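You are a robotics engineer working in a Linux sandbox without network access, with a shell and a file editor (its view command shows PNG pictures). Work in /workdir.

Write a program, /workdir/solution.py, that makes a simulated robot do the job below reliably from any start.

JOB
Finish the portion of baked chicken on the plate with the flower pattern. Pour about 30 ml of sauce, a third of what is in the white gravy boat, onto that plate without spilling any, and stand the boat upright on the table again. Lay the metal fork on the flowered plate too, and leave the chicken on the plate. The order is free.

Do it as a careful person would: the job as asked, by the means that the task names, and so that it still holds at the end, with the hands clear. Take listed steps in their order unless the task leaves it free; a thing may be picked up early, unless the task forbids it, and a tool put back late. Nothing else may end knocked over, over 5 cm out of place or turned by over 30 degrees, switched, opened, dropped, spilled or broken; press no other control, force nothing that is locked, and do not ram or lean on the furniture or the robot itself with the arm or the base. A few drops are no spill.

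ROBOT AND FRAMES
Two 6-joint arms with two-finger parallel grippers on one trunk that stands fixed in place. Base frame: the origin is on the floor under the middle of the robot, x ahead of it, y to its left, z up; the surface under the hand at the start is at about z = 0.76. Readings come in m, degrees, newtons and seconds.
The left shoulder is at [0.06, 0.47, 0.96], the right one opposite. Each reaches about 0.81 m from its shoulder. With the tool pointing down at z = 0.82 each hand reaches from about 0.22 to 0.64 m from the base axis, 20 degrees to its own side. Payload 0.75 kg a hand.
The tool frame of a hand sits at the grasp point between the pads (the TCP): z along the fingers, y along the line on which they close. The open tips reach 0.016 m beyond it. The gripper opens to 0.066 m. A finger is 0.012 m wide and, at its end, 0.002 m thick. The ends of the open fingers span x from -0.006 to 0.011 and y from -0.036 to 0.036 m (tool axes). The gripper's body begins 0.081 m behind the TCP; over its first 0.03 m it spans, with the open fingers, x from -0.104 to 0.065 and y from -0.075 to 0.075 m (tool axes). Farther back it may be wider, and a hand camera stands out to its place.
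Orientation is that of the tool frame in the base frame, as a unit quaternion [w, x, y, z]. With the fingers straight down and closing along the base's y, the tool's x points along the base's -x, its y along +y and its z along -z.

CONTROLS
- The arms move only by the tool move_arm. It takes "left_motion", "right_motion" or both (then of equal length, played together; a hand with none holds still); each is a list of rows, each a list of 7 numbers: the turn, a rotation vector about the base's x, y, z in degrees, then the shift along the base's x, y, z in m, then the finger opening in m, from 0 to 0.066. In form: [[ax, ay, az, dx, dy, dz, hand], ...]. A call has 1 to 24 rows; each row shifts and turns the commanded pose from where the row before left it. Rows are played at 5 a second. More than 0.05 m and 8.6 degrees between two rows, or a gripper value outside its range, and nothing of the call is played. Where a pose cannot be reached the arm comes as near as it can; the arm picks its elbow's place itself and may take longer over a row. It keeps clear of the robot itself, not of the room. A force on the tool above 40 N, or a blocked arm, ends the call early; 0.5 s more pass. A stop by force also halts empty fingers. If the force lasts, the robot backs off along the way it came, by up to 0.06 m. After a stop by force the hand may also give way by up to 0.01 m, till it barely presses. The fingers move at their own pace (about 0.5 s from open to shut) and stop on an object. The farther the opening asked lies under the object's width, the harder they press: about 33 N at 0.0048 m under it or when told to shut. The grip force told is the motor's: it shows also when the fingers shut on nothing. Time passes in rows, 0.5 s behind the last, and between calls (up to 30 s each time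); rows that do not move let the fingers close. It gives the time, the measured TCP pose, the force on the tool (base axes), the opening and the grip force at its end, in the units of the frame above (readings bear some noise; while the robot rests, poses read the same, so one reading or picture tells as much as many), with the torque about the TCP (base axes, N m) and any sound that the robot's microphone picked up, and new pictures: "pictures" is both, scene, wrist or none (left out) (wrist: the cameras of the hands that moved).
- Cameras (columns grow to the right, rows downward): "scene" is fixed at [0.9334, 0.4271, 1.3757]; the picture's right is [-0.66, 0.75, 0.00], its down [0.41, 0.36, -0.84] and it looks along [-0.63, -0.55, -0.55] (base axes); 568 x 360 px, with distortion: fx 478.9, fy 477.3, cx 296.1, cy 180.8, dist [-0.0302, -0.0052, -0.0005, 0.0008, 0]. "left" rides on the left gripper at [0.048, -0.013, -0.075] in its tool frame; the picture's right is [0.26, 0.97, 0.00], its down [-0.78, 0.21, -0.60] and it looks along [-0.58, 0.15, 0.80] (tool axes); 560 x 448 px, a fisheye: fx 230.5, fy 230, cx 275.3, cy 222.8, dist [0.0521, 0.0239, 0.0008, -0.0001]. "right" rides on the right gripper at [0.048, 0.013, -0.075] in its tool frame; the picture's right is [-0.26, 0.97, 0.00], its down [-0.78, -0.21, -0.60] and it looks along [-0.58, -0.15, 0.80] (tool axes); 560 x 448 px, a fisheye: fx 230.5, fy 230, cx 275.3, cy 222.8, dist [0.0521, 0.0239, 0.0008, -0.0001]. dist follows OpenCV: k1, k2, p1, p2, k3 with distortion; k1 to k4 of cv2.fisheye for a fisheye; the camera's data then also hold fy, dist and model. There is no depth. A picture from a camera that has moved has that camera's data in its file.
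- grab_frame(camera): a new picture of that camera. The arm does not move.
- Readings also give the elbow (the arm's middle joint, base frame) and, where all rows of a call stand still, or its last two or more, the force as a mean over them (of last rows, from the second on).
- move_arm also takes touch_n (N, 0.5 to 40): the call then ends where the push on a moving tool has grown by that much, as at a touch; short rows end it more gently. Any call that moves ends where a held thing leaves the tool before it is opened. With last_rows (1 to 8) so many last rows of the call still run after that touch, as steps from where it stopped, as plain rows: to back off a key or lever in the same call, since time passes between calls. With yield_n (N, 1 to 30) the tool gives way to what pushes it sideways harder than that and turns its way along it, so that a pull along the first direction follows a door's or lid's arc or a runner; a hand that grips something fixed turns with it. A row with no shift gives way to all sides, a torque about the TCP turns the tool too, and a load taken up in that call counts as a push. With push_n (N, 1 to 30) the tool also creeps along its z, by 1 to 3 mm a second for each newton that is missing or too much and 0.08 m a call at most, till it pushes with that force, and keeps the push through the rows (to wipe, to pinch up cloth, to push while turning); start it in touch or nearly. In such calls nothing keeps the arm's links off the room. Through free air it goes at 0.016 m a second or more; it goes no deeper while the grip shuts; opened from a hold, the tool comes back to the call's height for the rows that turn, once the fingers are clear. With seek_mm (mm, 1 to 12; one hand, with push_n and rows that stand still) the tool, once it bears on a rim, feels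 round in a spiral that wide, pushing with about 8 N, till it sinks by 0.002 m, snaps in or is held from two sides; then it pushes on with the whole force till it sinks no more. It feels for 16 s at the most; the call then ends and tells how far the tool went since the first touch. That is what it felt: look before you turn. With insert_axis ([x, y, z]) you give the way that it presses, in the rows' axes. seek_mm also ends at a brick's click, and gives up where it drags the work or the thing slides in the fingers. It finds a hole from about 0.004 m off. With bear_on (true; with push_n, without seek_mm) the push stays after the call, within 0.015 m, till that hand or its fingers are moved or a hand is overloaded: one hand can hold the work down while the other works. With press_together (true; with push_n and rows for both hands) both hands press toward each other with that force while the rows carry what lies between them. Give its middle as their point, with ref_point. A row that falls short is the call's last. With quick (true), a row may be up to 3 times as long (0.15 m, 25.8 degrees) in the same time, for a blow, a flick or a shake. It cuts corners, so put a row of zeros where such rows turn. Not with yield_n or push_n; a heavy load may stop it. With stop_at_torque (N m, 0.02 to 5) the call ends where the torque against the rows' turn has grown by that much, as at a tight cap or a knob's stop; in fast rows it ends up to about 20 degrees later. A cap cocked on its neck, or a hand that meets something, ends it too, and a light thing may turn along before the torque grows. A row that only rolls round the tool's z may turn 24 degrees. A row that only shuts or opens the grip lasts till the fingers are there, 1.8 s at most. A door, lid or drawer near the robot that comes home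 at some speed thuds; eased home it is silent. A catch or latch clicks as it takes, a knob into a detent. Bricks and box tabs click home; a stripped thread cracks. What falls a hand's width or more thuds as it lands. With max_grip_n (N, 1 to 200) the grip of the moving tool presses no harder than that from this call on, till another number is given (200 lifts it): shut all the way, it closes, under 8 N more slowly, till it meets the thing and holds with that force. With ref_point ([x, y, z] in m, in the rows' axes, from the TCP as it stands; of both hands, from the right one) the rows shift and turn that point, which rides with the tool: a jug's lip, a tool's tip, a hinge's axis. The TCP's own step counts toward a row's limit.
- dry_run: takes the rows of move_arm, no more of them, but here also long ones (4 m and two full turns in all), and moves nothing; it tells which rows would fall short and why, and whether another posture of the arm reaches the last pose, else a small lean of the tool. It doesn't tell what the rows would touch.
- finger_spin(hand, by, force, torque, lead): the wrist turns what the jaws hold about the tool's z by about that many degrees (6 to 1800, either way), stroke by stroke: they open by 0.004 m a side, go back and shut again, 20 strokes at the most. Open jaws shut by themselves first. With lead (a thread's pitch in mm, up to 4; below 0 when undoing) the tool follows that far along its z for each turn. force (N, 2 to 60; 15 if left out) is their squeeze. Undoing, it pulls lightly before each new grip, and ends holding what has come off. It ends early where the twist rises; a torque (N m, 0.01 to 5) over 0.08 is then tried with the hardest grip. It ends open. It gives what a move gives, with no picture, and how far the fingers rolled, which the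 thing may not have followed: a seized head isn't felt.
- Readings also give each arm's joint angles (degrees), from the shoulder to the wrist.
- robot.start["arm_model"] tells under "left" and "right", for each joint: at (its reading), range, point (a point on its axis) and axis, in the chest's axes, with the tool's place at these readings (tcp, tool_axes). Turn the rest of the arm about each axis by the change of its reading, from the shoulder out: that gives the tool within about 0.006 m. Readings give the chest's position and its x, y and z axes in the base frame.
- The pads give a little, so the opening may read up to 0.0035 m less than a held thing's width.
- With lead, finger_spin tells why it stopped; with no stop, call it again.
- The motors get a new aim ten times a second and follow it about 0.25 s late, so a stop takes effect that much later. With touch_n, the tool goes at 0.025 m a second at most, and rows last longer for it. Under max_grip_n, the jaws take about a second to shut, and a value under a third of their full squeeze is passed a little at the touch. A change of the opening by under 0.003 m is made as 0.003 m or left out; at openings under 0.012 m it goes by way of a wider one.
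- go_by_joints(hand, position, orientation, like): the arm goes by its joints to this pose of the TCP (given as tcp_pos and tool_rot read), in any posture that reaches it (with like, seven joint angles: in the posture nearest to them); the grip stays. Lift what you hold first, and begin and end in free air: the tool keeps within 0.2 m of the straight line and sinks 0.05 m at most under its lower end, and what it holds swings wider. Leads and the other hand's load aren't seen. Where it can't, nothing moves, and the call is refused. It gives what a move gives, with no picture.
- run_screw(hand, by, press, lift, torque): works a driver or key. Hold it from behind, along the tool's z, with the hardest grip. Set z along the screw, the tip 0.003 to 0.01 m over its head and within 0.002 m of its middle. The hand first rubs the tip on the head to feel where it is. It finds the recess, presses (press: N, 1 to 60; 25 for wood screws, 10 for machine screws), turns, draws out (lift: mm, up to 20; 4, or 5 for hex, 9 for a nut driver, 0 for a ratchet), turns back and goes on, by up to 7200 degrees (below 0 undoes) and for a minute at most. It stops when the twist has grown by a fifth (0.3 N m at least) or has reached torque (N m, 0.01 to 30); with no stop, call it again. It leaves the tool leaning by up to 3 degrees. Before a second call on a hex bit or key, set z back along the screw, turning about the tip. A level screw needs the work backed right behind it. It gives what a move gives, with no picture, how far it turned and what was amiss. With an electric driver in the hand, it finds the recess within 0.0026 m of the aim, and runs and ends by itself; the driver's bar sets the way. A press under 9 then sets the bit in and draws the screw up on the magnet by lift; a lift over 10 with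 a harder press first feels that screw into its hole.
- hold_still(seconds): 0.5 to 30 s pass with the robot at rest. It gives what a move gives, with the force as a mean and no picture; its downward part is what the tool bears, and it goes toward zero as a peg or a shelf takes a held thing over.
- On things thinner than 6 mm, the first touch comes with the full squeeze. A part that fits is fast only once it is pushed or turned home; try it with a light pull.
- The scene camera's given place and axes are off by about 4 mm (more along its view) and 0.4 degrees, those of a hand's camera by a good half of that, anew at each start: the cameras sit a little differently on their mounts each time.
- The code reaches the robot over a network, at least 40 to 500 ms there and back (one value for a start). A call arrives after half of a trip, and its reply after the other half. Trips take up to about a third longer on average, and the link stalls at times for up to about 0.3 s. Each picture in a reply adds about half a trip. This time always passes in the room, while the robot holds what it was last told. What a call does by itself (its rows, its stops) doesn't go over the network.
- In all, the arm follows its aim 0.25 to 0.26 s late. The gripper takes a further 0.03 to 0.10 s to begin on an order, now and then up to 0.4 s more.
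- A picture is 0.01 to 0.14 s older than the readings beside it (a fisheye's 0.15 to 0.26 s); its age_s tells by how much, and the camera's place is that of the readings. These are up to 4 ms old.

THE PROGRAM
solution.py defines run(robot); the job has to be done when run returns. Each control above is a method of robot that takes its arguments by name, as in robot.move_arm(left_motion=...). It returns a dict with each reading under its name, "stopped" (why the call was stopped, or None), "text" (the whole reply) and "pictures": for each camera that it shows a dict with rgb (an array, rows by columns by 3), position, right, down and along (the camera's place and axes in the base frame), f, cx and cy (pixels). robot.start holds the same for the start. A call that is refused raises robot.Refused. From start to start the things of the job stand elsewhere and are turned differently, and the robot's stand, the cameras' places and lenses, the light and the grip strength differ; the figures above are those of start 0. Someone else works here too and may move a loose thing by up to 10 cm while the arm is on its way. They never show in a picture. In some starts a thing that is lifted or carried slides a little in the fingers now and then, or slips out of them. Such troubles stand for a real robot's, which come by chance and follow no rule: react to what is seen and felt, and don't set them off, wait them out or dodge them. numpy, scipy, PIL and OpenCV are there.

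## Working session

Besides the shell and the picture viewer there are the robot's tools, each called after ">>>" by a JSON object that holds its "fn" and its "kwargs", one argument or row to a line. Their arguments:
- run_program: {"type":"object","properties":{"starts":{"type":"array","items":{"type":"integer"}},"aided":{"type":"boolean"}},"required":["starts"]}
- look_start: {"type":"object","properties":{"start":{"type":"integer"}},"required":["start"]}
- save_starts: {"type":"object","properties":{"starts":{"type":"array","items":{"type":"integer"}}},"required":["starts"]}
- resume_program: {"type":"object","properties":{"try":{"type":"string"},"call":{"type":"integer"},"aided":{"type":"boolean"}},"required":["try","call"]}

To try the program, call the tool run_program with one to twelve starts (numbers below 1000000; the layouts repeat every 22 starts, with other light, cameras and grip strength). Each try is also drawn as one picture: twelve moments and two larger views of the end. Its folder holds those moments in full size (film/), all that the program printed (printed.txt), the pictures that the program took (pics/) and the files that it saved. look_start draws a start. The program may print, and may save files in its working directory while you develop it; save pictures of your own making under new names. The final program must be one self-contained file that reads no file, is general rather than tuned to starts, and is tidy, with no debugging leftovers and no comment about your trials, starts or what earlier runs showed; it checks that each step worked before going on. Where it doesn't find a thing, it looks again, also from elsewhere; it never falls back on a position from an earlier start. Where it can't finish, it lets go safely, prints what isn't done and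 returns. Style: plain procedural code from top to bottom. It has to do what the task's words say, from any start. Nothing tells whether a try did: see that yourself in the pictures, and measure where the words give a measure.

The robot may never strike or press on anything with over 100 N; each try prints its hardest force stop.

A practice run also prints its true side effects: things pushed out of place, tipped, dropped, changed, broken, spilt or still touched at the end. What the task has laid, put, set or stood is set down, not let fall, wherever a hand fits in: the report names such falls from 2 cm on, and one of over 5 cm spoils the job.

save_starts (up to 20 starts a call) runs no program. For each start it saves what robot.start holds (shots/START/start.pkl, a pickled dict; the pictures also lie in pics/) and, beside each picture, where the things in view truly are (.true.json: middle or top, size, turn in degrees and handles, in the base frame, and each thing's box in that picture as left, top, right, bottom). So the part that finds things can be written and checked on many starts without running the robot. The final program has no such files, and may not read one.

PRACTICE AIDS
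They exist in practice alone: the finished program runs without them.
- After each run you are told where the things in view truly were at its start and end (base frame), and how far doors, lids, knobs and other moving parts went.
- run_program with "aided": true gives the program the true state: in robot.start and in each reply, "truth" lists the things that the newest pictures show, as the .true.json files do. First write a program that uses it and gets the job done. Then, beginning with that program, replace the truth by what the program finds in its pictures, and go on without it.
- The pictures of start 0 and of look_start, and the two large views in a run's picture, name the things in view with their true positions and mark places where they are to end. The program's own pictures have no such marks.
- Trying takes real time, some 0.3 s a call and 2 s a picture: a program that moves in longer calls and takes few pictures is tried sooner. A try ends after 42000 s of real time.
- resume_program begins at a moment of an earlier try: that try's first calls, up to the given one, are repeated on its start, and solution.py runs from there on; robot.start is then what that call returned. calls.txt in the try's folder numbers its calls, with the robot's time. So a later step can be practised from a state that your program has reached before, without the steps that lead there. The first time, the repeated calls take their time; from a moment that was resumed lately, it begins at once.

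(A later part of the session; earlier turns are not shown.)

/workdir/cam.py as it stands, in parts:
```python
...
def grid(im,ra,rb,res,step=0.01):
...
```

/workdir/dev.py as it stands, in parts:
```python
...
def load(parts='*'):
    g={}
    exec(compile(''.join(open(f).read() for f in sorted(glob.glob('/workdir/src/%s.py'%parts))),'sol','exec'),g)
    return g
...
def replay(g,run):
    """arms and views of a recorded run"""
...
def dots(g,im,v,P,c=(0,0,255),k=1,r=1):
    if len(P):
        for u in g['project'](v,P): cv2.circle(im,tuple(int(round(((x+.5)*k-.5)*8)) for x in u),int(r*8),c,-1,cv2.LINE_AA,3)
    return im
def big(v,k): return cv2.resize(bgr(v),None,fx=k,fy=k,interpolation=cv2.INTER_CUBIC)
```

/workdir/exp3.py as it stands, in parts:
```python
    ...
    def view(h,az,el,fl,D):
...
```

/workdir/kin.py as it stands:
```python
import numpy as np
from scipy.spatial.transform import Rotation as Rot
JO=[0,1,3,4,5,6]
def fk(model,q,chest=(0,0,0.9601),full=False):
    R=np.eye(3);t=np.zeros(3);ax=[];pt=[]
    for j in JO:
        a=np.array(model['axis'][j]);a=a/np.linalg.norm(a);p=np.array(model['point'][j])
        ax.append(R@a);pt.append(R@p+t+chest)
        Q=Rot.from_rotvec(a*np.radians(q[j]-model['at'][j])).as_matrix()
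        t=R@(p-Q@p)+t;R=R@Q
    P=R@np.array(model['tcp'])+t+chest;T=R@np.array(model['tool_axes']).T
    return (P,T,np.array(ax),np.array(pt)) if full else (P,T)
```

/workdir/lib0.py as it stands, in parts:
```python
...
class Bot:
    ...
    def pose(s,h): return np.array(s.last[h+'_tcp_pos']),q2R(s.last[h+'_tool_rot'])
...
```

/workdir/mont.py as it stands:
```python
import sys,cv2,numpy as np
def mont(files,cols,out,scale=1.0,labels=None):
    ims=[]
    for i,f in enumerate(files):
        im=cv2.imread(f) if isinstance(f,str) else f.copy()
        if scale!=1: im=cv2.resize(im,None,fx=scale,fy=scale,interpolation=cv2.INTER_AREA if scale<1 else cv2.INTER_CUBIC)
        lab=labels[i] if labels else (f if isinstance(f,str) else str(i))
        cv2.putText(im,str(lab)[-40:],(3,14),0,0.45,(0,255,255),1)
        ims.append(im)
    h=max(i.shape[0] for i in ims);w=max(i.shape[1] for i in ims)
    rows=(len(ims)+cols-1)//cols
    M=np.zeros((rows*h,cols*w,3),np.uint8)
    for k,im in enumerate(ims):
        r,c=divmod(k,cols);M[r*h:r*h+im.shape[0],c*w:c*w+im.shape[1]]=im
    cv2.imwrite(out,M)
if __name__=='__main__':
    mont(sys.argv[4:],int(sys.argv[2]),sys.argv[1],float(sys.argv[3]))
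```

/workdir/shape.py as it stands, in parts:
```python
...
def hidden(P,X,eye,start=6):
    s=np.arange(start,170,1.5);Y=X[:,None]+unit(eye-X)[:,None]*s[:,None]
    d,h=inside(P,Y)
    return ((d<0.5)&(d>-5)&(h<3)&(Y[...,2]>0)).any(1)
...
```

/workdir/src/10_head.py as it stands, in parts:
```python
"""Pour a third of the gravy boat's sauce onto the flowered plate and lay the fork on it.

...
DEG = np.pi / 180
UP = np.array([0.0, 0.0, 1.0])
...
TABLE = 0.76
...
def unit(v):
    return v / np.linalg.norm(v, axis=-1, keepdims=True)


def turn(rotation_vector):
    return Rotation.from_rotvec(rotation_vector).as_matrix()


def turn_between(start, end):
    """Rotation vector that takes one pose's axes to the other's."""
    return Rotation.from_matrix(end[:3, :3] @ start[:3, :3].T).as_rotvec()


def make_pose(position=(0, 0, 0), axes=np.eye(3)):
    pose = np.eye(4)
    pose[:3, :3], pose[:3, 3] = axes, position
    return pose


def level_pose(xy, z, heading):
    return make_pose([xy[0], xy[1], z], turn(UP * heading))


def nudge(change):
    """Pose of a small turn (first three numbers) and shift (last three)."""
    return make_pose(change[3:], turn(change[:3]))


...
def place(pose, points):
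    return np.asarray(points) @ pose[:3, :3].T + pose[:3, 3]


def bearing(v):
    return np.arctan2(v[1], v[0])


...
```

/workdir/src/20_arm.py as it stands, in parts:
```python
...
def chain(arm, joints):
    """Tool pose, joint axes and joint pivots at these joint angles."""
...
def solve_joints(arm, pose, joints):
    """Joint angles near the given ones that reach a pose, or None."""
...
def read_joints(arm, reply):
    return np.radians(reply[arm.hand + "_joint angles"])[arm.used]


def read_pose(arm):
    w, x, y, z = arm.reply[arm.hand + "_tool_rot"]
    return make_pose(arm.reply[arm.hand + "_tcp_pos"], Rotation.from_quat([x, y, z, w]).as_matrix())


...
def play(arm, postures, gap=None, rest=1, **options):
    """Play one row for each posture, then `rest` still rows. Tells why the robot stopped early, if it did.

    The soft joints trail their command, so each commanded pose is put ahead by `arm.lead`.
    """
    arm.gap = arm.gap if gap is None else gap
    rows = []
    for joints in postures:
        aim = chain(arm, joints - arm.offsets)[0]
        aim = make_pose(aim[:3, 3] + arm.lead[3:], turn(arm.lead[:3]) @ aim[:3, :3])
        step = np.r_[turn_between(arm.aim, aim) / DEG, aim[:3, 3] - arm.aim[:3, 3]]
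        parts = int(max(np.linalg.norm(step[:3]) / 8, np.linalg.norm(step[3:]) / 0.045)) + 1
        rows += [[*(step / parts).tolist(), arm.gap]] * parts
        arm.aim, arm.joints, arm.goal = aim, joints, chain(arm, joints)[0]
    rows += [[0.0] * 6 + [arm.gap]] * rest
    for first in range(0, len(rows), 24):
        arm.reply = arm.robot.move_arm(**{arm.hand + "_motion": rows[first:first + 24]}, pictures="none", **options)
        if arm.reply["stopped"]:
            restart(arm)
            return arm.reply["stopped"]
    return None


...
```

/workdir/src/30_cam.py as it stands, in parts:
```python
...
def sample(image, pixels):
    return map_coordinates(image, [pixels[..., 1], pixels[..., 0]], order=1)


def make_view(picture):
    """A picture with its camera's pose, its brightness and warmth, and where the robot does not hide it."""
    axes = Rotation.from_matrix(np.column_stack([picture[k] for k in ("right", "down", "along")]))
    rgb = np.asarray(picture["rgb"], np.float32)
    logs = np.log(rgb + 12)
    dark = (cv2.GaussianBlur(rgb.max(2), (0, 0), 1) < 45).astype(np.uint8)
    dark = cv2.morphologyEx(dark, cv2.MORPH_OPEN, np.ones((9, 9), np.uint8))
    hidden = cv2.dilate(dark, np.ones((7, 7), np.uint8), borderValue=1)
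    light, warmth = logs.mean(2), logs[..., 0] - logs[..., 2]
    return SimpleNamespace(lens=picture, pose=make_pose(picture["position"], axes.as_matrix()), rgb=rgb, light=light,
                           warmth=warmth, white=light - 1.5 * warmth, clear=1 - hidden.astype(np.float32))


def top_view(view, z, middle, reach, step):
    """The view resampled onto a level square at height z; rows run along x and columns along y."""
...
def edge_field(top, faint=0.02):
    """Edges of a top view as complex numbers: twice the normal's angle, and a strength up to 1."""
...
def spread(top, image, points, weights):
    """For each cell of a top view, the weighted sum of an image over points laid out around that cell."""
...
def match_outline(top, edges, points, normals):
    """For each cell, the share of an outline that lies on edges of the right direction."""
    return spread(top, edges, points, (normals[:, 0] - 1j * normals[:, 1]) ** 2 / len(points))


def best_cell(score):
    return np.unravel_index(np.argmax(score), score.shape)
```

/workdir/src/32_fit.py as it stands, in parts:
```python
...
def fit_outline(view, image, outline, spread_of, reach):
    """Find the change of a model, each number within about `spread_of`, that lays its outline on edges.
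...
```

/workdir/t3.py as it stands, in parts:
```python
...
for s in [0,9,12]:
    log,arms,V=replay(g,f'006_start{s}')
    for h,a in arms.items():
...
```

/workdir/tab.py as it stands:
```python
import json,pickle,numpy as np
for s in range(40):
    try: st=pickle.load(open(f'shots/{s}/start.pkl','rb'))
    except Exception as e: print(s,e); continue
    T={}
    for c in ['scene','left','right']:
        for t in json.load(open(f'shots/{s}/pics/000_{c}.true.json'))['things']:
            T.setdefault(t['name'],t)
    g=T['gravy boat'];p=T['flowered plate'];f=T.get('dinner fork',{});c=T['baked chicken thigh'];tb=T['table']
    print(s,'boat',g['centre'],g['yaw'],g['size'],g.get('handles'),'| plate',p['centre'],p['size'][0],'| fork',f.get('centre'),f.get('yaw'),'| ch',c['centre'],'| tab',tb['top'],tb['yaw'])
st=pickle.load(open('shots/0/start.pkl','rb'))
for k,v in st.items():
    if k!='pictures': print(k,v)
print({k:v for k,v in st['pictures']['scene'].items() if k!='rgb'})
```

View /workdir/v/a.png

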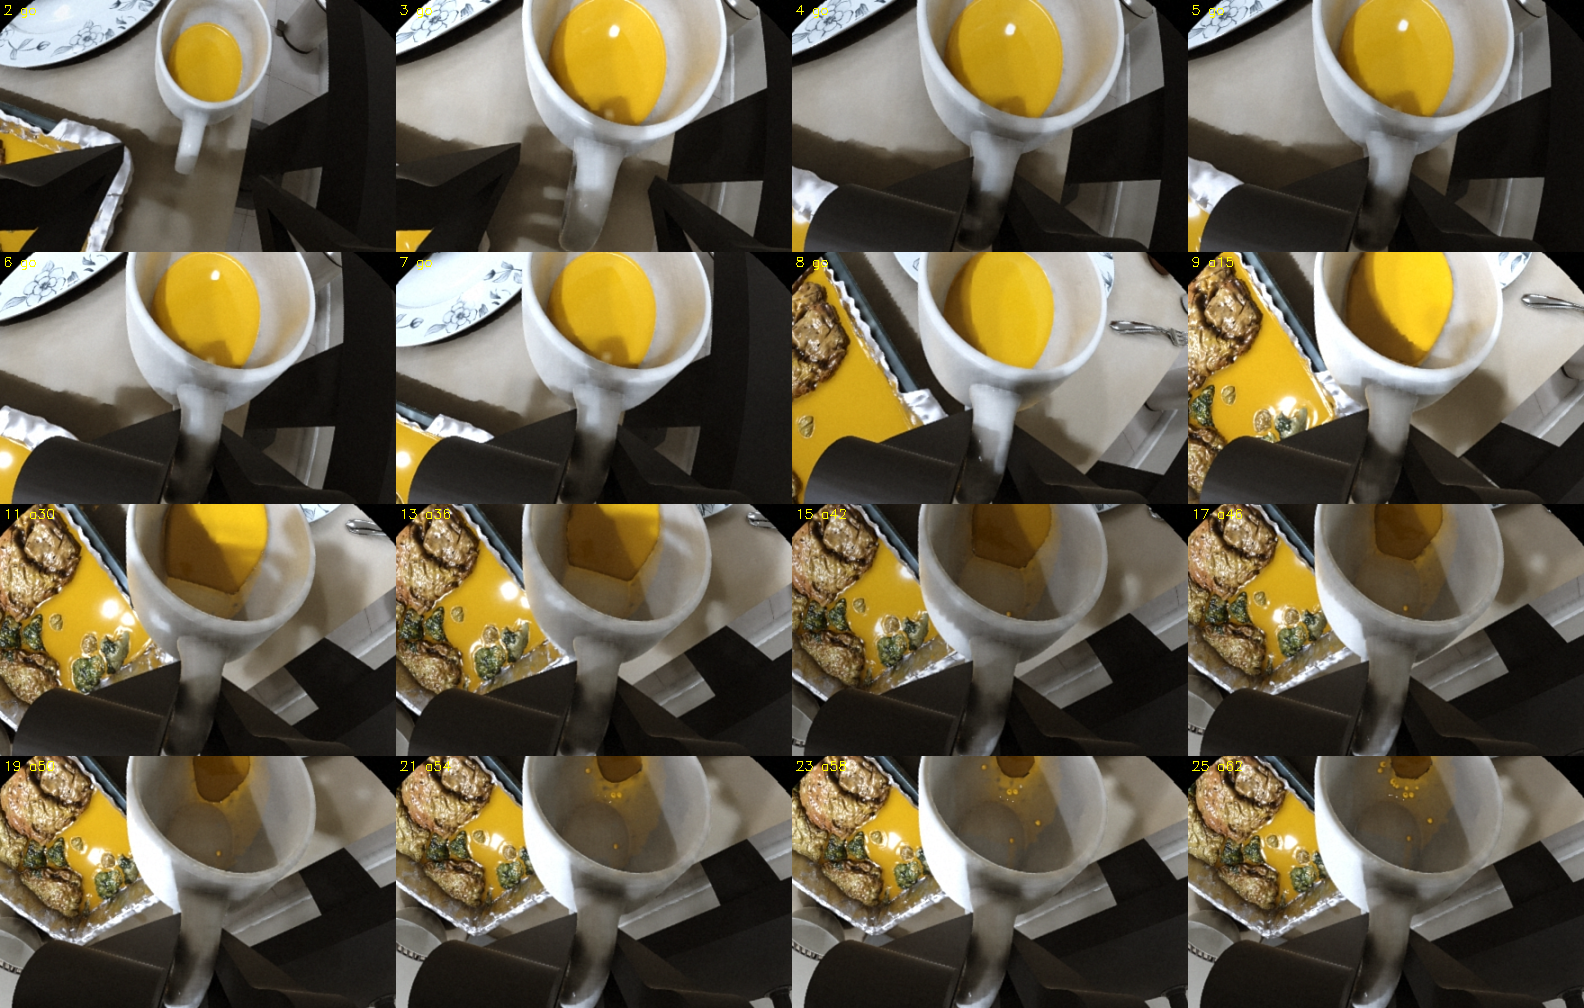

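```bash
cd /workdir; cat > src/50_boat.py <<'E'
# ---------------------------------------------------------------- the gravy boat
# Its frame: origin on the table under its middle, x toward the spout, z up.

def boat_wall(angle, size, spout, z):
    """Points of the boat's oval at a share of the rim's size and of the spout's length."""
    x = 0.013 + 0.0679 * size * np.cos(angle) + 0.0135 * spout * np.exp(-(angle / 0.35) ** 2)
    return np.stack(np.broadcast_arrays(x, 0.0443 * size * np.sin(angle), z), -1)


def boat_shell(profile, count):
    """A grid of points, by height and angle, of the wall whose profile lists size, spout and height."""
    size, spout, z = np.transpose([np.interp(np.linspace(0, len(profile) - 1, count), range(len(profile)), column)
                                   for column in np.transpose(profile)]).T[:, :, None]
    return boat_wall(np.linspace(-np.pi, np.pi, count, endpoint=False), size, spout, z)


BOAT_HEIGHT = 0.0734
ANGLES = np.linspace(-np.pi, np.pi, 90, endpoint=False)
BOAT_RIM = boat_wall(ANGLES, 1, 1, BOAT_HEIGHT)
BOAT_LIP = boat_wall(0.0, 1.02, 1, BOAT_HEIGHT)
BOAT_HANDLE = CubicSpline(range(8), np.transpose([[-56.9, -69.3, -86, -96.7, -96.1, -85.9, -69.3, -51.8], [0] * 8,
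                                                  [57.2, 65.6, 64.1, 54.8, 44.9, 35.8, 29.8, 23.7]]) / 1000)
BOAT_OUTSIDE = boat_shell([[0.55, 0, 0], [0.7, 0, 0.008], [0.82, 0, 0.016], [0.945, 0, 0.026], [1.06, 0, 0.038],
                           [1.07, 0, 0.05], [1.055, 0.47, 0.06], [1.04, 1, 0.074]], 24).reshape(-1, 3)


def boat_outline(eye):
    """Points and tangents of the rim's and the handle's edges, as seen from a point in the boat's frame."""
    points, tangents = [], []
    handle = BOAT_HANDLE(np.linspace(0.9, 3.6, 14))
    for middle, half in ((BOAT_RIM, np.array([0.0026, 0.0017, 0.002])), (handle, np.array([0.005, 0.0069, 0.005]))):
        sight = unit(eye - middle)
        for along in (unit(np.gradient(middle, axis=0)), -unit(np.gradient(middle, axis=0))):
            outward = unit(np.cross(along, sight))
            shown = (outward[:, 2] > -0.35) & (np.abs(np.sum(along * sight, 1)) < 0.85)
            points.append((middle + half * unit(half * outward))[shown])
            tangents.append(along[shown])
    return np.concatenate(points), np.concatenate(tangents)


def fit_boat(view, boat, spread_of, reach, pivot=(0, 0, 0.06)):
    """The boat's pose as it fits a view best near a given pose, and the share of its outline that was found."""
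    def moved(change):
        return boat @ make_pose(pivot) @ nudge(change) @ make_pose(np.negative(pivot))

    def outline(change):
        points, tangents = boat_outline(place(np.linalg.inv(moved(change)), view.pose[:3, 3]))
        return lambda other: place(moved(other), points), tangents @ moved(change)[:3, :3].T

    change, _, share = fit_outline(view, view.white, outline, spread_of, reach)
    return moved(change), share


def search_boat(view, middle, reach):
    """The pose of a standing boat: a rim of its shape, with a handle, that has sauce inside and not on it."""
    top = top_view(view, TABLE + BOAT_HEIGHT, middle, reach + 0.1, 0.0025)
    edges, sauce = edge_field(top), 1.0 * (sample(view.sauce, top.pixels) > 0.7)
    points, tangents = boat_outline(UP)
    hollow = boat_wall(ANGLES[::3], np.linspace(0.2, 0.9, 6)[:, None], 1, 0).reshape(-1, 3)
    found = []
    for heading in np.radians(np.arange(0, 360, 6)):
        axes = turn(UP * heading).T
        score = match_outline(top, edges, points @ axes, np.cross(tangents, UP) @ axes)
        score *= np.minimum(spread(top, sauce, hollow @ axes, 1 / len(hollow)) / 0.1, 1)
        score *= np.maximum(1 - 3 * spread(top, sauce, BOAT_RIM @ axes, 1 / len(BOAT_RIM)), 0)
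        found.append((score.max(), heading, top.points[best_cell(score)]))
    score, heading, xy = max(found, key=lambda f: f[0])
    other = max((f for f in found if np.cos(f[1] - heading) < -0.9), key=lambda f: f[0])
    fits = [fit_boat(view, level_pose(xy, TABLE, heading), [0.01, 0.01, 0.08, 0.006, 0.006, 0.003], 8)
            for _, heading, xy in ((score, heading, xy), other)]
    boat, share = max(fits, key=lambda f: f[1])
    print("   boat", round(score, 2), round(other[0], 2), [round(f[1], 2) for f in fits], boat[:3, 3].round(4), round(bearing(boat[:, 0]) / DEG, 1))  # DEV
    return boat if score > 0.12 and share > 0.5 else None


E
python3 - <<'E'
s=open('src/30_cam.py').read()
s=s.replace("""warmth=warmth, white=light - 1.5 * warmth, clear=1 - hidden.astype(np.float32))""","""warmth=warmth, white=light - 1.5 * warmth, sauce=(rgb[..., 0] - rgb[..., 2]) / (rgb[..., 0] + 3),
                           clear=1 - hidden.astype(np.float32))""")
open('src/30_cam.py','w').write(s)
E
cat > t5.py <<'E'
from dev import *
g=load();globals().update(g)
ims=[];labs=[]
for s in [0,9,12]:
    log,arms,V=replay(g,f'006_start{s}')
    for v in V:
        if v.tag in('boat','fork'):
            b=v.truth['gravy boat'];print(s,v.n,b['centre'],(b['yaw']+360)%360-180,end='')
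            t=time.time();B=search_boat(v,[.45,.05],.3)
            im=big(v,1.5)
            if B is not None: dots(g,im,v,place(B,boat_outline(place(np.linalg.inv(B),v.pose[:3,3]))[0]),k=1.5)
            ims.append(im[:300,150:] if v.tag=='fork' else im[:300,75:-75]);labs.append(f'{s} {v.n}')
print(time.time()-t)
mont(ims,3,'v/a.png',0.9,labs)
E
python3 t5.py
```

```text
0 16 [0.34, 0.115, 0.797] -90.0   boat 0.84 0.68 [np.float64(1.0), np.float64(0.7)] [0.3343 0.1097 0.7624] -90.2
0 19 [0.34, 0.115, 0.797] -90.0   boat 0.58 0.45 [np.float64(0.91), np.float64(0.76)] [0.3354 0.1106 0.7628] -89.8
0 24 [0.34, 0.115, 0.797] -90.0   boat 0.48 0.32 [np.float64(0.92), np.float64(0.49)] [0.3351 0.1115 0.7626] -89.8
0 36 [0.34, 0.115, 0.797] -90.0   boat 0.83 0.68 [np.float64(0.91), np.float64(0.69)] [0.3463 0.1109 0.7609] -89.9
9 16 [0.39, 0.165, 0.797] -90.0   boat 0.88 0.67 [np.float64(0.99), np.float64(0.72)] [0.3965 0.1554 0.761 ] -90.4
9 19 [0.39, 0.165, 0.797] -90.0   boat 0.55 0.42 [np.float64(0.97), np.float64(0.71)] [0.397  0.1556 0.7622] -90.1
9 22 [0.39, 0.165, 0.797] -90.0   boat 0.44 0.31 [np.float64(0.94), np.float64(0.6)] [0.3972 0.1568 0.7628] -90.1
9 35 [0.39, 0.165, 0.797] -90.0   boat 0.42 0.41 [np.float64(0.33), np.float64(0.8)] [0.3802 0.1925 0.7606] -91.5
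12 26 [0.344, 0.053, 0.797] 89.0   boat 0.91 0.7 [np.float64(0.95), np.float64(0.72)] [0.34   0.0564 0.7594] 88.9
12 31 [0.344, 0.053, 0.797] 89.0   boat 0.66 0.53 [np.float64(0.9), np.float64(0.22)] [0.3402 0.0601 0.7589] 89.1
12 34 [0.344, 0.053, 0.797] 89.0   boat 0.52 0.36 [np.float64(0.89), np.float64(0.66)] [0.341  0.0596 0.7596] 89.3
12 37 [0.344, 0.053, 0.797] 89.0   boat 0.58 0.49 [np.float64(0.95), np.float64(0.32)] [0.3415 0.0559 0.7609] 89.5
0.7568647861480713
```

View /workdir/v/a.png

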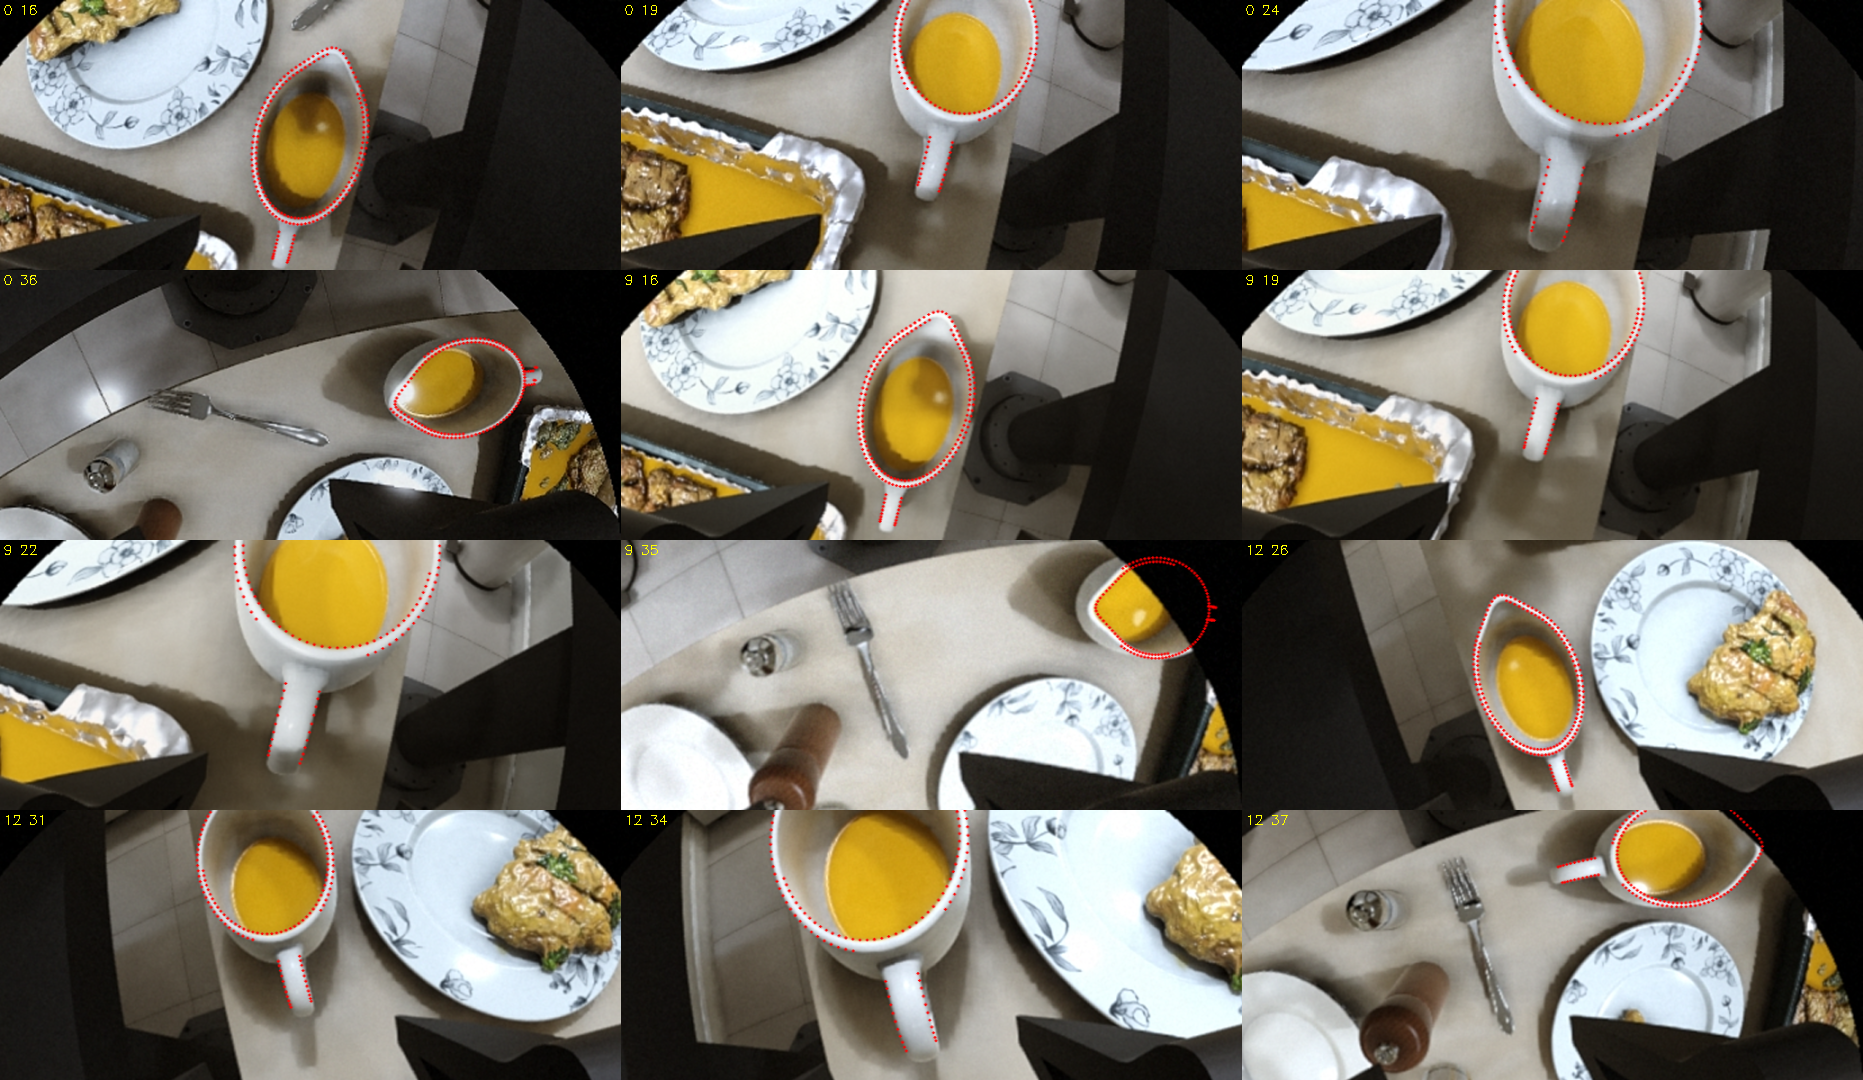

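```bash
cd /workdir
cat > t6.py <<'E'
from dev import *
import sys
g=load();globals().update(g)
import matplotlib;matplotlib.use('Agg');import matplotlib.pyplot as plt
runs=sys.argv[1:]
fig,ax=plt.subplots(2*len(runs),6,figsize=(18,4.5*len(runs)))
for si,s in enumerate(runs):
    log,arms,V=replay(g,s)
    for hi,(h,a) in enumerate(arms.items()):
        a.reply=log[0][2];aim=read_pose(a);q=read_joints(a,a.reply);D=[];qr=q
        for name,kw,r in log:
            if name=='move_arm' and h+'_motion' in kw:
                q0=q;back=np.zeros(6);Q=[q]
                for row in kw[h+'_motion']:
                    aim=make_pose(aim[:3,3]+row[3:6],turn(np.array(row[:3])*DEG)@aim[:3,:3]);q=solve_joints(a,aim,q);Q.append(q)
                qn=read_joints(a,r);k=max(0,len(Q)-7)
                D.append((q-Q[k],q-qn,qn-qr));qr=qn
                if r['stopped']:print(r['stopped'])
        D=np.array(D)/DEG
        for j in range(6):
            ax[2*si+hi,j].scatter(np.arcsinh(D[:,0,j]),D[:,1,j],c=np.arange(len(D)));ax[2*si+hi,j].grid();ax[2*si+hi,j].set_title(f'{s} {h} J{j+1}')
plt.tight_layout();plt.savefig('v/a.png',dpi=80)
E
python3 t6.py 006_start0 006_start9 006_start12
```

```text
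Traceback (most recent call last):
  File "/workdir/t6.py", line 4, in <module>
    import matplotlib;matplotlib.use('Agg');import matplotlib.pyplot as plt
    ^^^^^^^^^^^^^^^^^
ModuleNotFoundError: No module named 'matplotlib'
```

View /workdir/v/a.png

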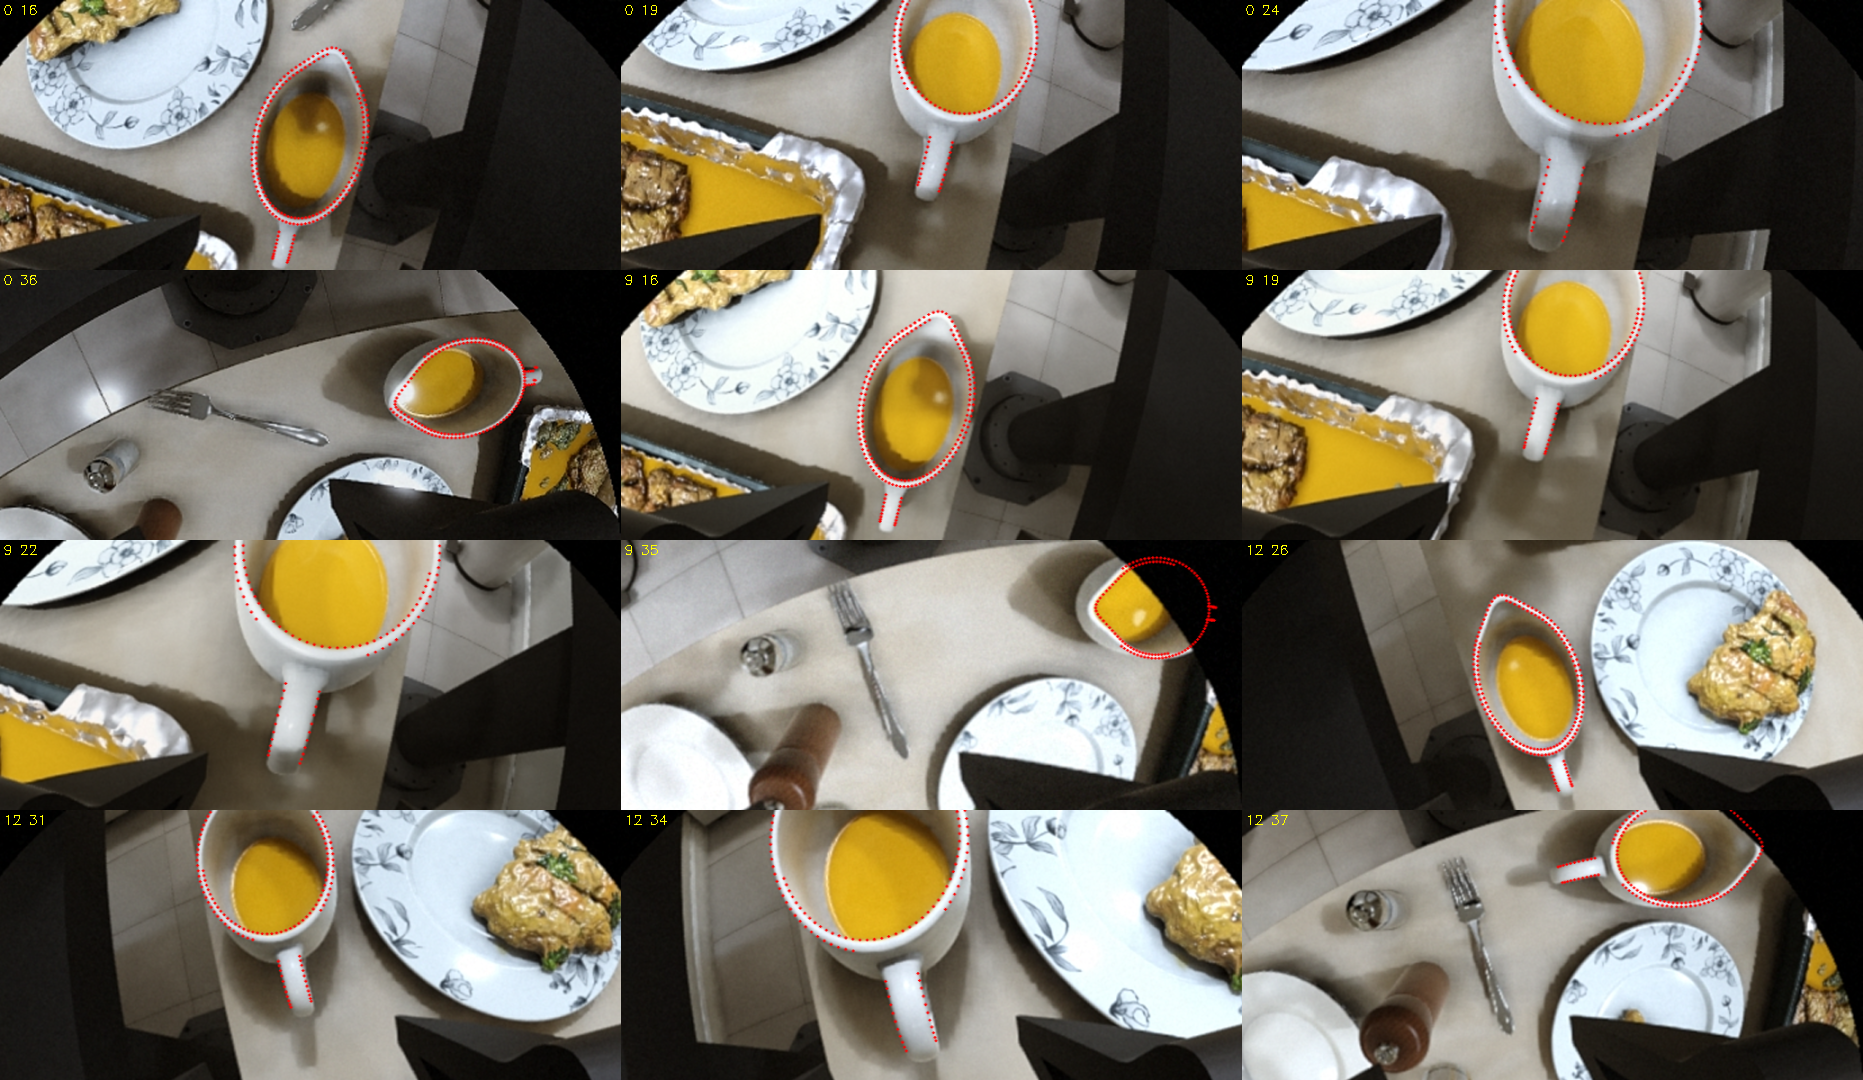

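```bash
cd /workdir; cat > t6.py <<'E'
from dev import *
import sys
g=load();globals().update(g)
for s in sys.argv[1:]:
    log,arms,V=replay(g,s)
    for hi,(h,a) in enumerate(arms.items()):
        a.reply=log[0][2];aim=read_pose(a);q=read_joints(a,a.reply);D=[];qr=q
        for name,kw,r in log:
            if name=='move_arm' and h+'_motion' in kw:
                q0=q;Q=[q]
                for row in kw[h+'_motion']:
                    aim=make_pose(aim[:3,3]+row[3:6],turn(np.array(row[:3])*DEG)@aim[:3,:3]);q=solve_joints(a,aim,q);Q.append(q)
                qn=read_joints(a,r);k=max(0,len(Q)-7)
                D.append((q-Q[k],q-qn,qn-qr));qr=qn
        D=np.array(D)/DEG;o=''
        for j in range(6):
            p=D[D[:,0,j]>1.5,1,j];m=D[D[:,0,j]<-1.5,1,j]
            f=lambda x:'%+.2f~%.2f'%(np.median(x),np.std(x)) if len(x) else '   none   '
            o+=f' |J{j+1} {f(p)} {f(m)}'
        print(s[4:],h[0],o)
        if s==sys.argv[1] and hi==0:
            for d in D:print(d[0].round(1),d[1].round(2),d[2].round(1))
E
python3 t6.py 006_start0 006_start9 006_start12
```

```text
start0 l  |J1 -0.19~0.39 -0.00~0.40 |J2 +0.92~0.72 -0.96~0.88 |J3 +1.11~0.92 +0.11~0.42 |J4 +2.48~1.54 -0.27~1.13 |J5 -0.43~0.46 -0.89~1.09 |J6 -0.95~0.67 -0.34~1.78
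[-0.1  0.  -0.   0.   0.  -0.1] [-0.08  0.04 -0.01  0.02  0.02 -0.14] [0. 0. 0. 0. 0. 0.]
[-13.3  -8.6   8.8  -0.   -0.5 -13.3] [ 0.14 -1.03  1.11 -0.39 -0.93  0.1 ] [-33.8 -20.7  21.1   0.4  -0.2 -33.7]
[  7.5  12.7 -14.6   0.   -3.6  19.8] [-0.39  0.2  -0.72  1.04  0.02 -0.76] [ 28.2  45.4 -51.8  -1.4 -14.   73.6]
[  8.7  -0.9   4.  -12.8  -1.  -15.1] [ 0.02 -1.48 -0.74 -0.08  0.7  -0.19] [ 16.9   0.1   5.6 -24.4  -0.7 -31.3]
[ -7.   -0.3   2.9  10.5  -2.5 -24.8] [ 0.31 -0.89  1.76 -0.83 -1.99 -0.3 ] [ -34.9   -0.6   -2.5   51.7    2.7 -118.4]
[  7.7 -11.7  19.1 -11.3 -15.8 -13.6] [ 0.52 -2.26  1.78 -1.58 -2.82  1.11] [ 17.1 -25.   42.6 -24.8 -34.4 -32.1]
[-1.  -1.3  1.   2.9  4.6 43.1] [-0.21 -1.13  0.34  0.5   0.28 -0.11] [ -2.6  -5.8   3.9   7.8  13.6 148.9]
[-0.4 -0.6  0.4  1.3  2.2 20. ] [-0.76 -1.5   0.92  1.54 -0.97 -1.14] [-1.  -1.7  1.   3.6  8.5 69.6]
[-16.3  -1.7  23.3  18.9 -14.8 -33.3] [-0.74  0.23  0.92  2.48 -0.89 -3.2 ] [-18.2  -4.6  27.4  19.8 -17.8 -34.5]
[-0.7  0.2  0.9  2.6 -0.7 -3.3] [-0.88  0.43  0.78  2.72 -0.54 -3.42] [-0.6  0.   1.   2.4 -1.1 -3.1]
[  6.   10.5   1.1   9.1 -11.5  -7.1] [-0.48  1.64  0.18  3.25 -0.12 -3.81] [  5.6   9.3   1.7   8.6 -11.9  -6.7]
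[ 0.2  1.2 -0.5 -0.5  0.4  0.8] [-0.63  1.63 -0.36  3.08  0.26 -3.85] [ 0.4  1.2  0.  -0.3  0.   0.8]
[-0.2 -0.  -0.5 -0.2  0.4 -0.1] [-0.82  1.59 -0.66  2.83  0.44 -3.54] [ 0.   0.  -0.2  0.1  0.2 -0.4]
[-0.2  0.  -0.5 -0.3  0.3  0.3] [-0.95  1.6  -0.62  2.96  0.25 -3.8 ] [-0.1  0.  -0.5 -0.4  0.5  0.6]
[  0.  -10.8 -13.2 -10.5  19.4  17.7] [-0.74 -0.89  0.22  1.57 -0.61 -1.97] [ -0.2 -13.7 -16.3 -15.2  25.7  24. ]
[ -3.   -1.1  -3.2  -8.7   7.8 -26.6] [-0.15 -1.04  0.11 -0.47 -0.24 -0.37] [ -9.9  -4.8 -10.6 -29.5  26.4 -89.3]
start0 r  |J1 +1.02~0.20 +0.83~0.86 |J2 +0.64~1.73 -0.88~0.94 |J3 +1.26~1.96 -0.58~1.66 |J4 -0.11~0.87 -0.43~0.00 |J5 -0.03~0.50 -0.49~1.95 |J6 -3.13~0.31 -2.13~1.25
start9 l  |J1 -0.07~0.36 -0.16~0.39 |J2 +0.66~0.70 -0.81~0.67 |J3 +0.43~0.80 -0.41~0.08 |J4 +1.30~0.90 -0.38~0.89 |J5 -0.09~0.33 -0.25~1.21 |J6 -0.61~0.52 -0.14~1.07
start9 r  |J1 +0.59~0.14 +0.40~0.47 |J2 -2.03~1.57 -1.03~0.27 |J3 +0.66~1.22 +4.15~2.88 |J4 +0.30~1.07 -0.23~0.00 |J5 +0.34~0.00 -1.11~2.24 |J6 -0.72~0.52 +0.29~0.29
start12 l  |J1 +0.02~0.40 +0.32~0.17 |J2 +0.52~0.00 -1.51~0.47 |J3 +1.23~0.78 -1.08~0.00 |J4 -0.90~0.00 -0.89~0.89 |J5 -0.21~0.07 -0.94~1.52 |J6 +0.43~0.61 +0.10~0.75
start12 r  |J1 +0.87~0.33 +0.83~0.81 |J2 +1.69~2.68 -0.70~1.30 |J3 +0.18~3.34 -1.26~4.22 |J4 +2.01~1.45 -0.40~1.08 |J5 -0.51~0.66 -0.40~2.45 |J6 -3.88~0.68 -2.98~2.28
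```

```bash
cd /workdir; cat > t6.py <<'E'
from dev import *
import sys
g=load();globals().update(g)
for s in sys.argv[1:]:
    log,arms,V=replay(g,s)
    for hi,(h,a) in enumerate(arms.items()):
        a.reply=log[0][2];prev=read_pose(a)
        print(s,h)
        for name,kw,r in log:
            if name=='move_arm' and h+'_motion' in kw:
                rows=np.array(kw[h+'_motion']);R=np.eye(3)
                for row in rows:R=turn(row[:3]*DEG)@R
                R2=turn(rows[:,:3].sum(0)*DEG)
                a.reply=r;now=read_pose(a)
                e=lambda R:(turn_between(now,make_pose(axes=R@prev[:3,:3]))/DEG).round(1)
                print(len(rows),e(R),e(R2),((prev[:3,3]+rows[:,3:6].sum(0)-now[:3,3])*1000).round(1),[l for l in r['text'].split('\n') if ':' not in l or 'short' in l or 'note' in l])
                prev=now
E
python3 t6.py 006_start0 | cut -c1-250
```

```text
006_start0 left
2 [-0.  0.  0.] [-0.  0.  0.] [-0.   0.1  0. ] []
13 [ 0.1 -0.9  0.1] [ 0.1 -0.9  0.1] [-2.3  1.5 -0.1] []
17 [-1.4  0.7 -0.8] [-1.9 -1.6 -1.5] [ 4.2 -2.   2. ] []
11 [-1.2 -1.5  0.4] [-1.2 -1.7  0.4] [-2.6  1.7 17.2] []
21 [ 1.3 -2.6  0.2] [0.3 9.4 0.9] [  1.9  -1.4 -20.3] []
12 [-1.  -1.7  0.4] [ 0.1 -1.7  0.8] [-2.5  0.2 13.9] []
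24 [-3.5 -1.9  0.8] [-9.4  1.  -2.2] [-0.7  2.2 -5.8] []
14 [-2.   0.  -0.2] [-2.4  0.7 -0.6] [ 1.6 -1.   0.3] []
7 [ 0.6  0.1 -0.6] [ 0.6  0.1 -0.6] [ 0.5 -1.5 -9.5] []
2 [-0.1  0.2  0.1] [-0.1  0.2  0.1] [ 0.1  0.1 -0.7] []
4 [ 0.6  0.9 -0.1] [ 0.6  0.9 -0.1] [-1.  -1.5 -4.6] []
2 [-0.2 -0.2 -0.2] [-0.2 -0.2 -0.2] [ 2.5 -0.6  2.3] []
2 [-0.1 -0.1  0.2] [-0.1 -0.1  0.2] [2.6 0.  1.8] []
2 [-0.1 -0.2  0.1] [-0.1 -0.2  0.1] [ 0.9  0.4 -0.4] []
8 [-0.4 -1.5  0. ] [-0.4 -1.5  0. ] [-3.1  1.8 10.9] []
16 [ 1.3 -3.1  0.5] [ 5.3 -8.1  3.1] [-2.6  2.2 -1.9] []
006_start0 right
2 [ 0.3 -0.3 -0. ] [ 0.3 -0.3 -0. ] [0.8 0.7 2.5] []
10 [-0.5 -0.  -0.1] [-0.5  0.  -0.1] [-5.7 -3.1 -2.8] []
22 [ 0.6 -3.3  3.6] [ 4.2 -1.9  3.9] [ 3.7 13.9  8.4] ['right hand out of reach, approached as far as the arm can: row 21 (row 21: the arm is stretched; short by 0.011 m and 4.0 degrees)']
11 [ 1.6 -0.7  0.5] [ 1.6 -0.3  0.7] [-0.3 -3.5  6.6] []
22 [4.3 0.3 0.3] [-8.1 -0.5  1.2] [0.3 0.5 0.5] []
12 [1.3 0.4 1.5] [1.2 1.5 1.8] [ 1.7 -0.8 -8.6] []
11 [-1.8 -0.5  0.9] [-2.7  0.2 -0. ] [ -1.3   4.3 -12.5] []
13 [-0.3 -0.7 -0.4] [-0.3 -0.7 -0.4] [-3.3 -3.   1.2] []
```

```bash
cd /workdir; cat > t7.py <<'E'
from dev import *
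import sys
g=load();globals().update(g)
for s in sys.argv[1:]:
    log,arms,V=replay(g,s)
    for hi,(h,a) in enumerate(arms.items()):
        a.reply=log[0][2];aim=read_pose(a);q=read_joints(a,a.reply)
        if s==sys.argv[1]:print(a.limits.T/DEG,a.pivots,a.axes,a.home/DEG,sep='\n')
        for name,kw,r in log:
            if name=='move_arm' and h+'_motion' in kw:
                Q=[]
                for row in kw[h+'_motion']:
                    aim=make_pose(aim[:3,3]+row[3:6],turn(np.array(row[:3])*DEG)@aim[:3,:3]);q=solve_joints(a,aim,q);Q.append(q)
                P=chain(a,q)[2];d=np.linalg.norm(P[4]-P[1])
                msg=[l for l in r['text'].split('\n') if 'short' in l]
                if msg or d>0.57:print(s,h,len(Q),(q/DEG).round(1),(read_joints(a,r)/DEG).round(1),round(d,4),[m[55:] for m in msg])
E
python3 t7.py 006_start0 006_start9 006_start12 | cut -c1-250; grep -n "0.606\|reach" kin.py tab.py | head
```

```text
[[-175. -104.    2. -175. -105. -175.]
 [ 175.   70.  178.  175.  126.  175.]]
[[0.06   0.47   0.9121]
 [0.06   0.47   0.9601]
 [0.1337 0.3794 1.2428]
 [0.2599 0.2243 1.2469]
 [0.323  0.1468 1.2489]
 [0.3222 0.1479 1.1442]]
[[ 0.      0.     -1.    ]
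 [ 0.7756  0.6312  0.    ]
 [ 0.7756  0.6312  0.    ]
 [-0.6311  0.7755 -0.0204]
 [ 0.7756  0.6312  0.0006]
 [ 0.0076 -0.0103  0.9999]]
[50.86 11.21 77.62 -0.04 91.9  50.75]
006_start0 left 17 [44.9 36.1 46.2  0.  77.7 89.9] [45.3 35.9 46.9 -1.  77.7 90.7] 0.5779 []
[[-175. -104.    2. -175. -105. -175.]
 [ 175.   70.  178.  175.  126.  175.]]
[[ 0.06   -0.47    0.9121]
 [ 0.06   -0.47    0.9601]
 [ 0.151  -0.3888  1.2406]
 [ 0.2997 -0.2561  1.2239]
 [ 0.374  -0.1897  1.2156]
 [ 0.3728 -0.1907  1.1109]]
[[ 0.      0.      1.    ]
 [-0.6659  0.7461  0.    ]
 [-0.6659  0.7461  0.    ]
 [ 0.7435  0.6635 -0.0832]
 [-0.6658  0.7461  0.0011]
 [-0.0117 -0.0089 -0.9999]]
[41.75 12.27 82.51  0.06 86.07 41.62]
006_start0 right 22 [ 43.8  50.3  18.8  -0.1  95.9 -90. ] [ 42.6  51.4  17.7   0.8  98.8 -87.2] 0.6045 ['an: row 21 (row 21: the arm is stretched; short by 0.011 m and 4.0 degrees)']
006_start9 left 16 [38.6 34.4 49.2  0.  76.4 89.9] [38.8 34.4 49.5 -0.8 76.7 90.3] 0.5729 []
006_start9 right 24 [ 41.3  36.3  43.4  -0.   78.4 -77.1] [ 40.7  38.3  39.2   1.1  82.8 -77.2] 0.5822 []
006_start9 right 4 [ 44.6  42.7  35.6  -0.1  76.7 -90. ] [ 44.   45.5  29.8   0.9  82.2 -90.4] 0.5922 []
006_start9 right 13 [ 25.1  46.3  32.3  29.8  83.  -58.4] [ 24.7  51.   27.   30.6  86.7 -57.6] 0.5957 []
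006_start9 right 21 [ 64.1  46.3  32.2 -29.8  83.   58.3] [ 63.8  47.5  33.9 -29.6  82.2  57.9] 0.5957 []
006_start12 left 16 [41.4 34.1 48.6  0.  82.3 89.9] [41.6 33.6 49.7 -0.8 82.  90.3] 0.5739 []
006_start12 right 24 [ 43.2  39.9  34.3  -0.   88.9 -73.7] [ 42.8  42.   29.7   1.2  92.9 -73.7] 0.5936 []
006_start12 right 5 [ 47.9  48.9  22.6  -0.1  88.5 -90. ] [ 46.5  52.9  13.2   1.1  96.3 -86.8] 0.6029 ['an: row 4 (row 4: the arm is stretched; short by 0.012 m and 4.0 degrees)']
006_start12 right 11 [ 31.5  43.6  35.4  24.7  83.8 -55.3] [ 30.1  47.3  32.2  25.8  87.8 -51.9] 0.5924 []
006_start12 right 20 [ 64.1  43.6  35.5 -24.7  83.8  55.2] [ 63.2  41.6  42.7 -24.3  80.2  59.1] 0.5924 []
```

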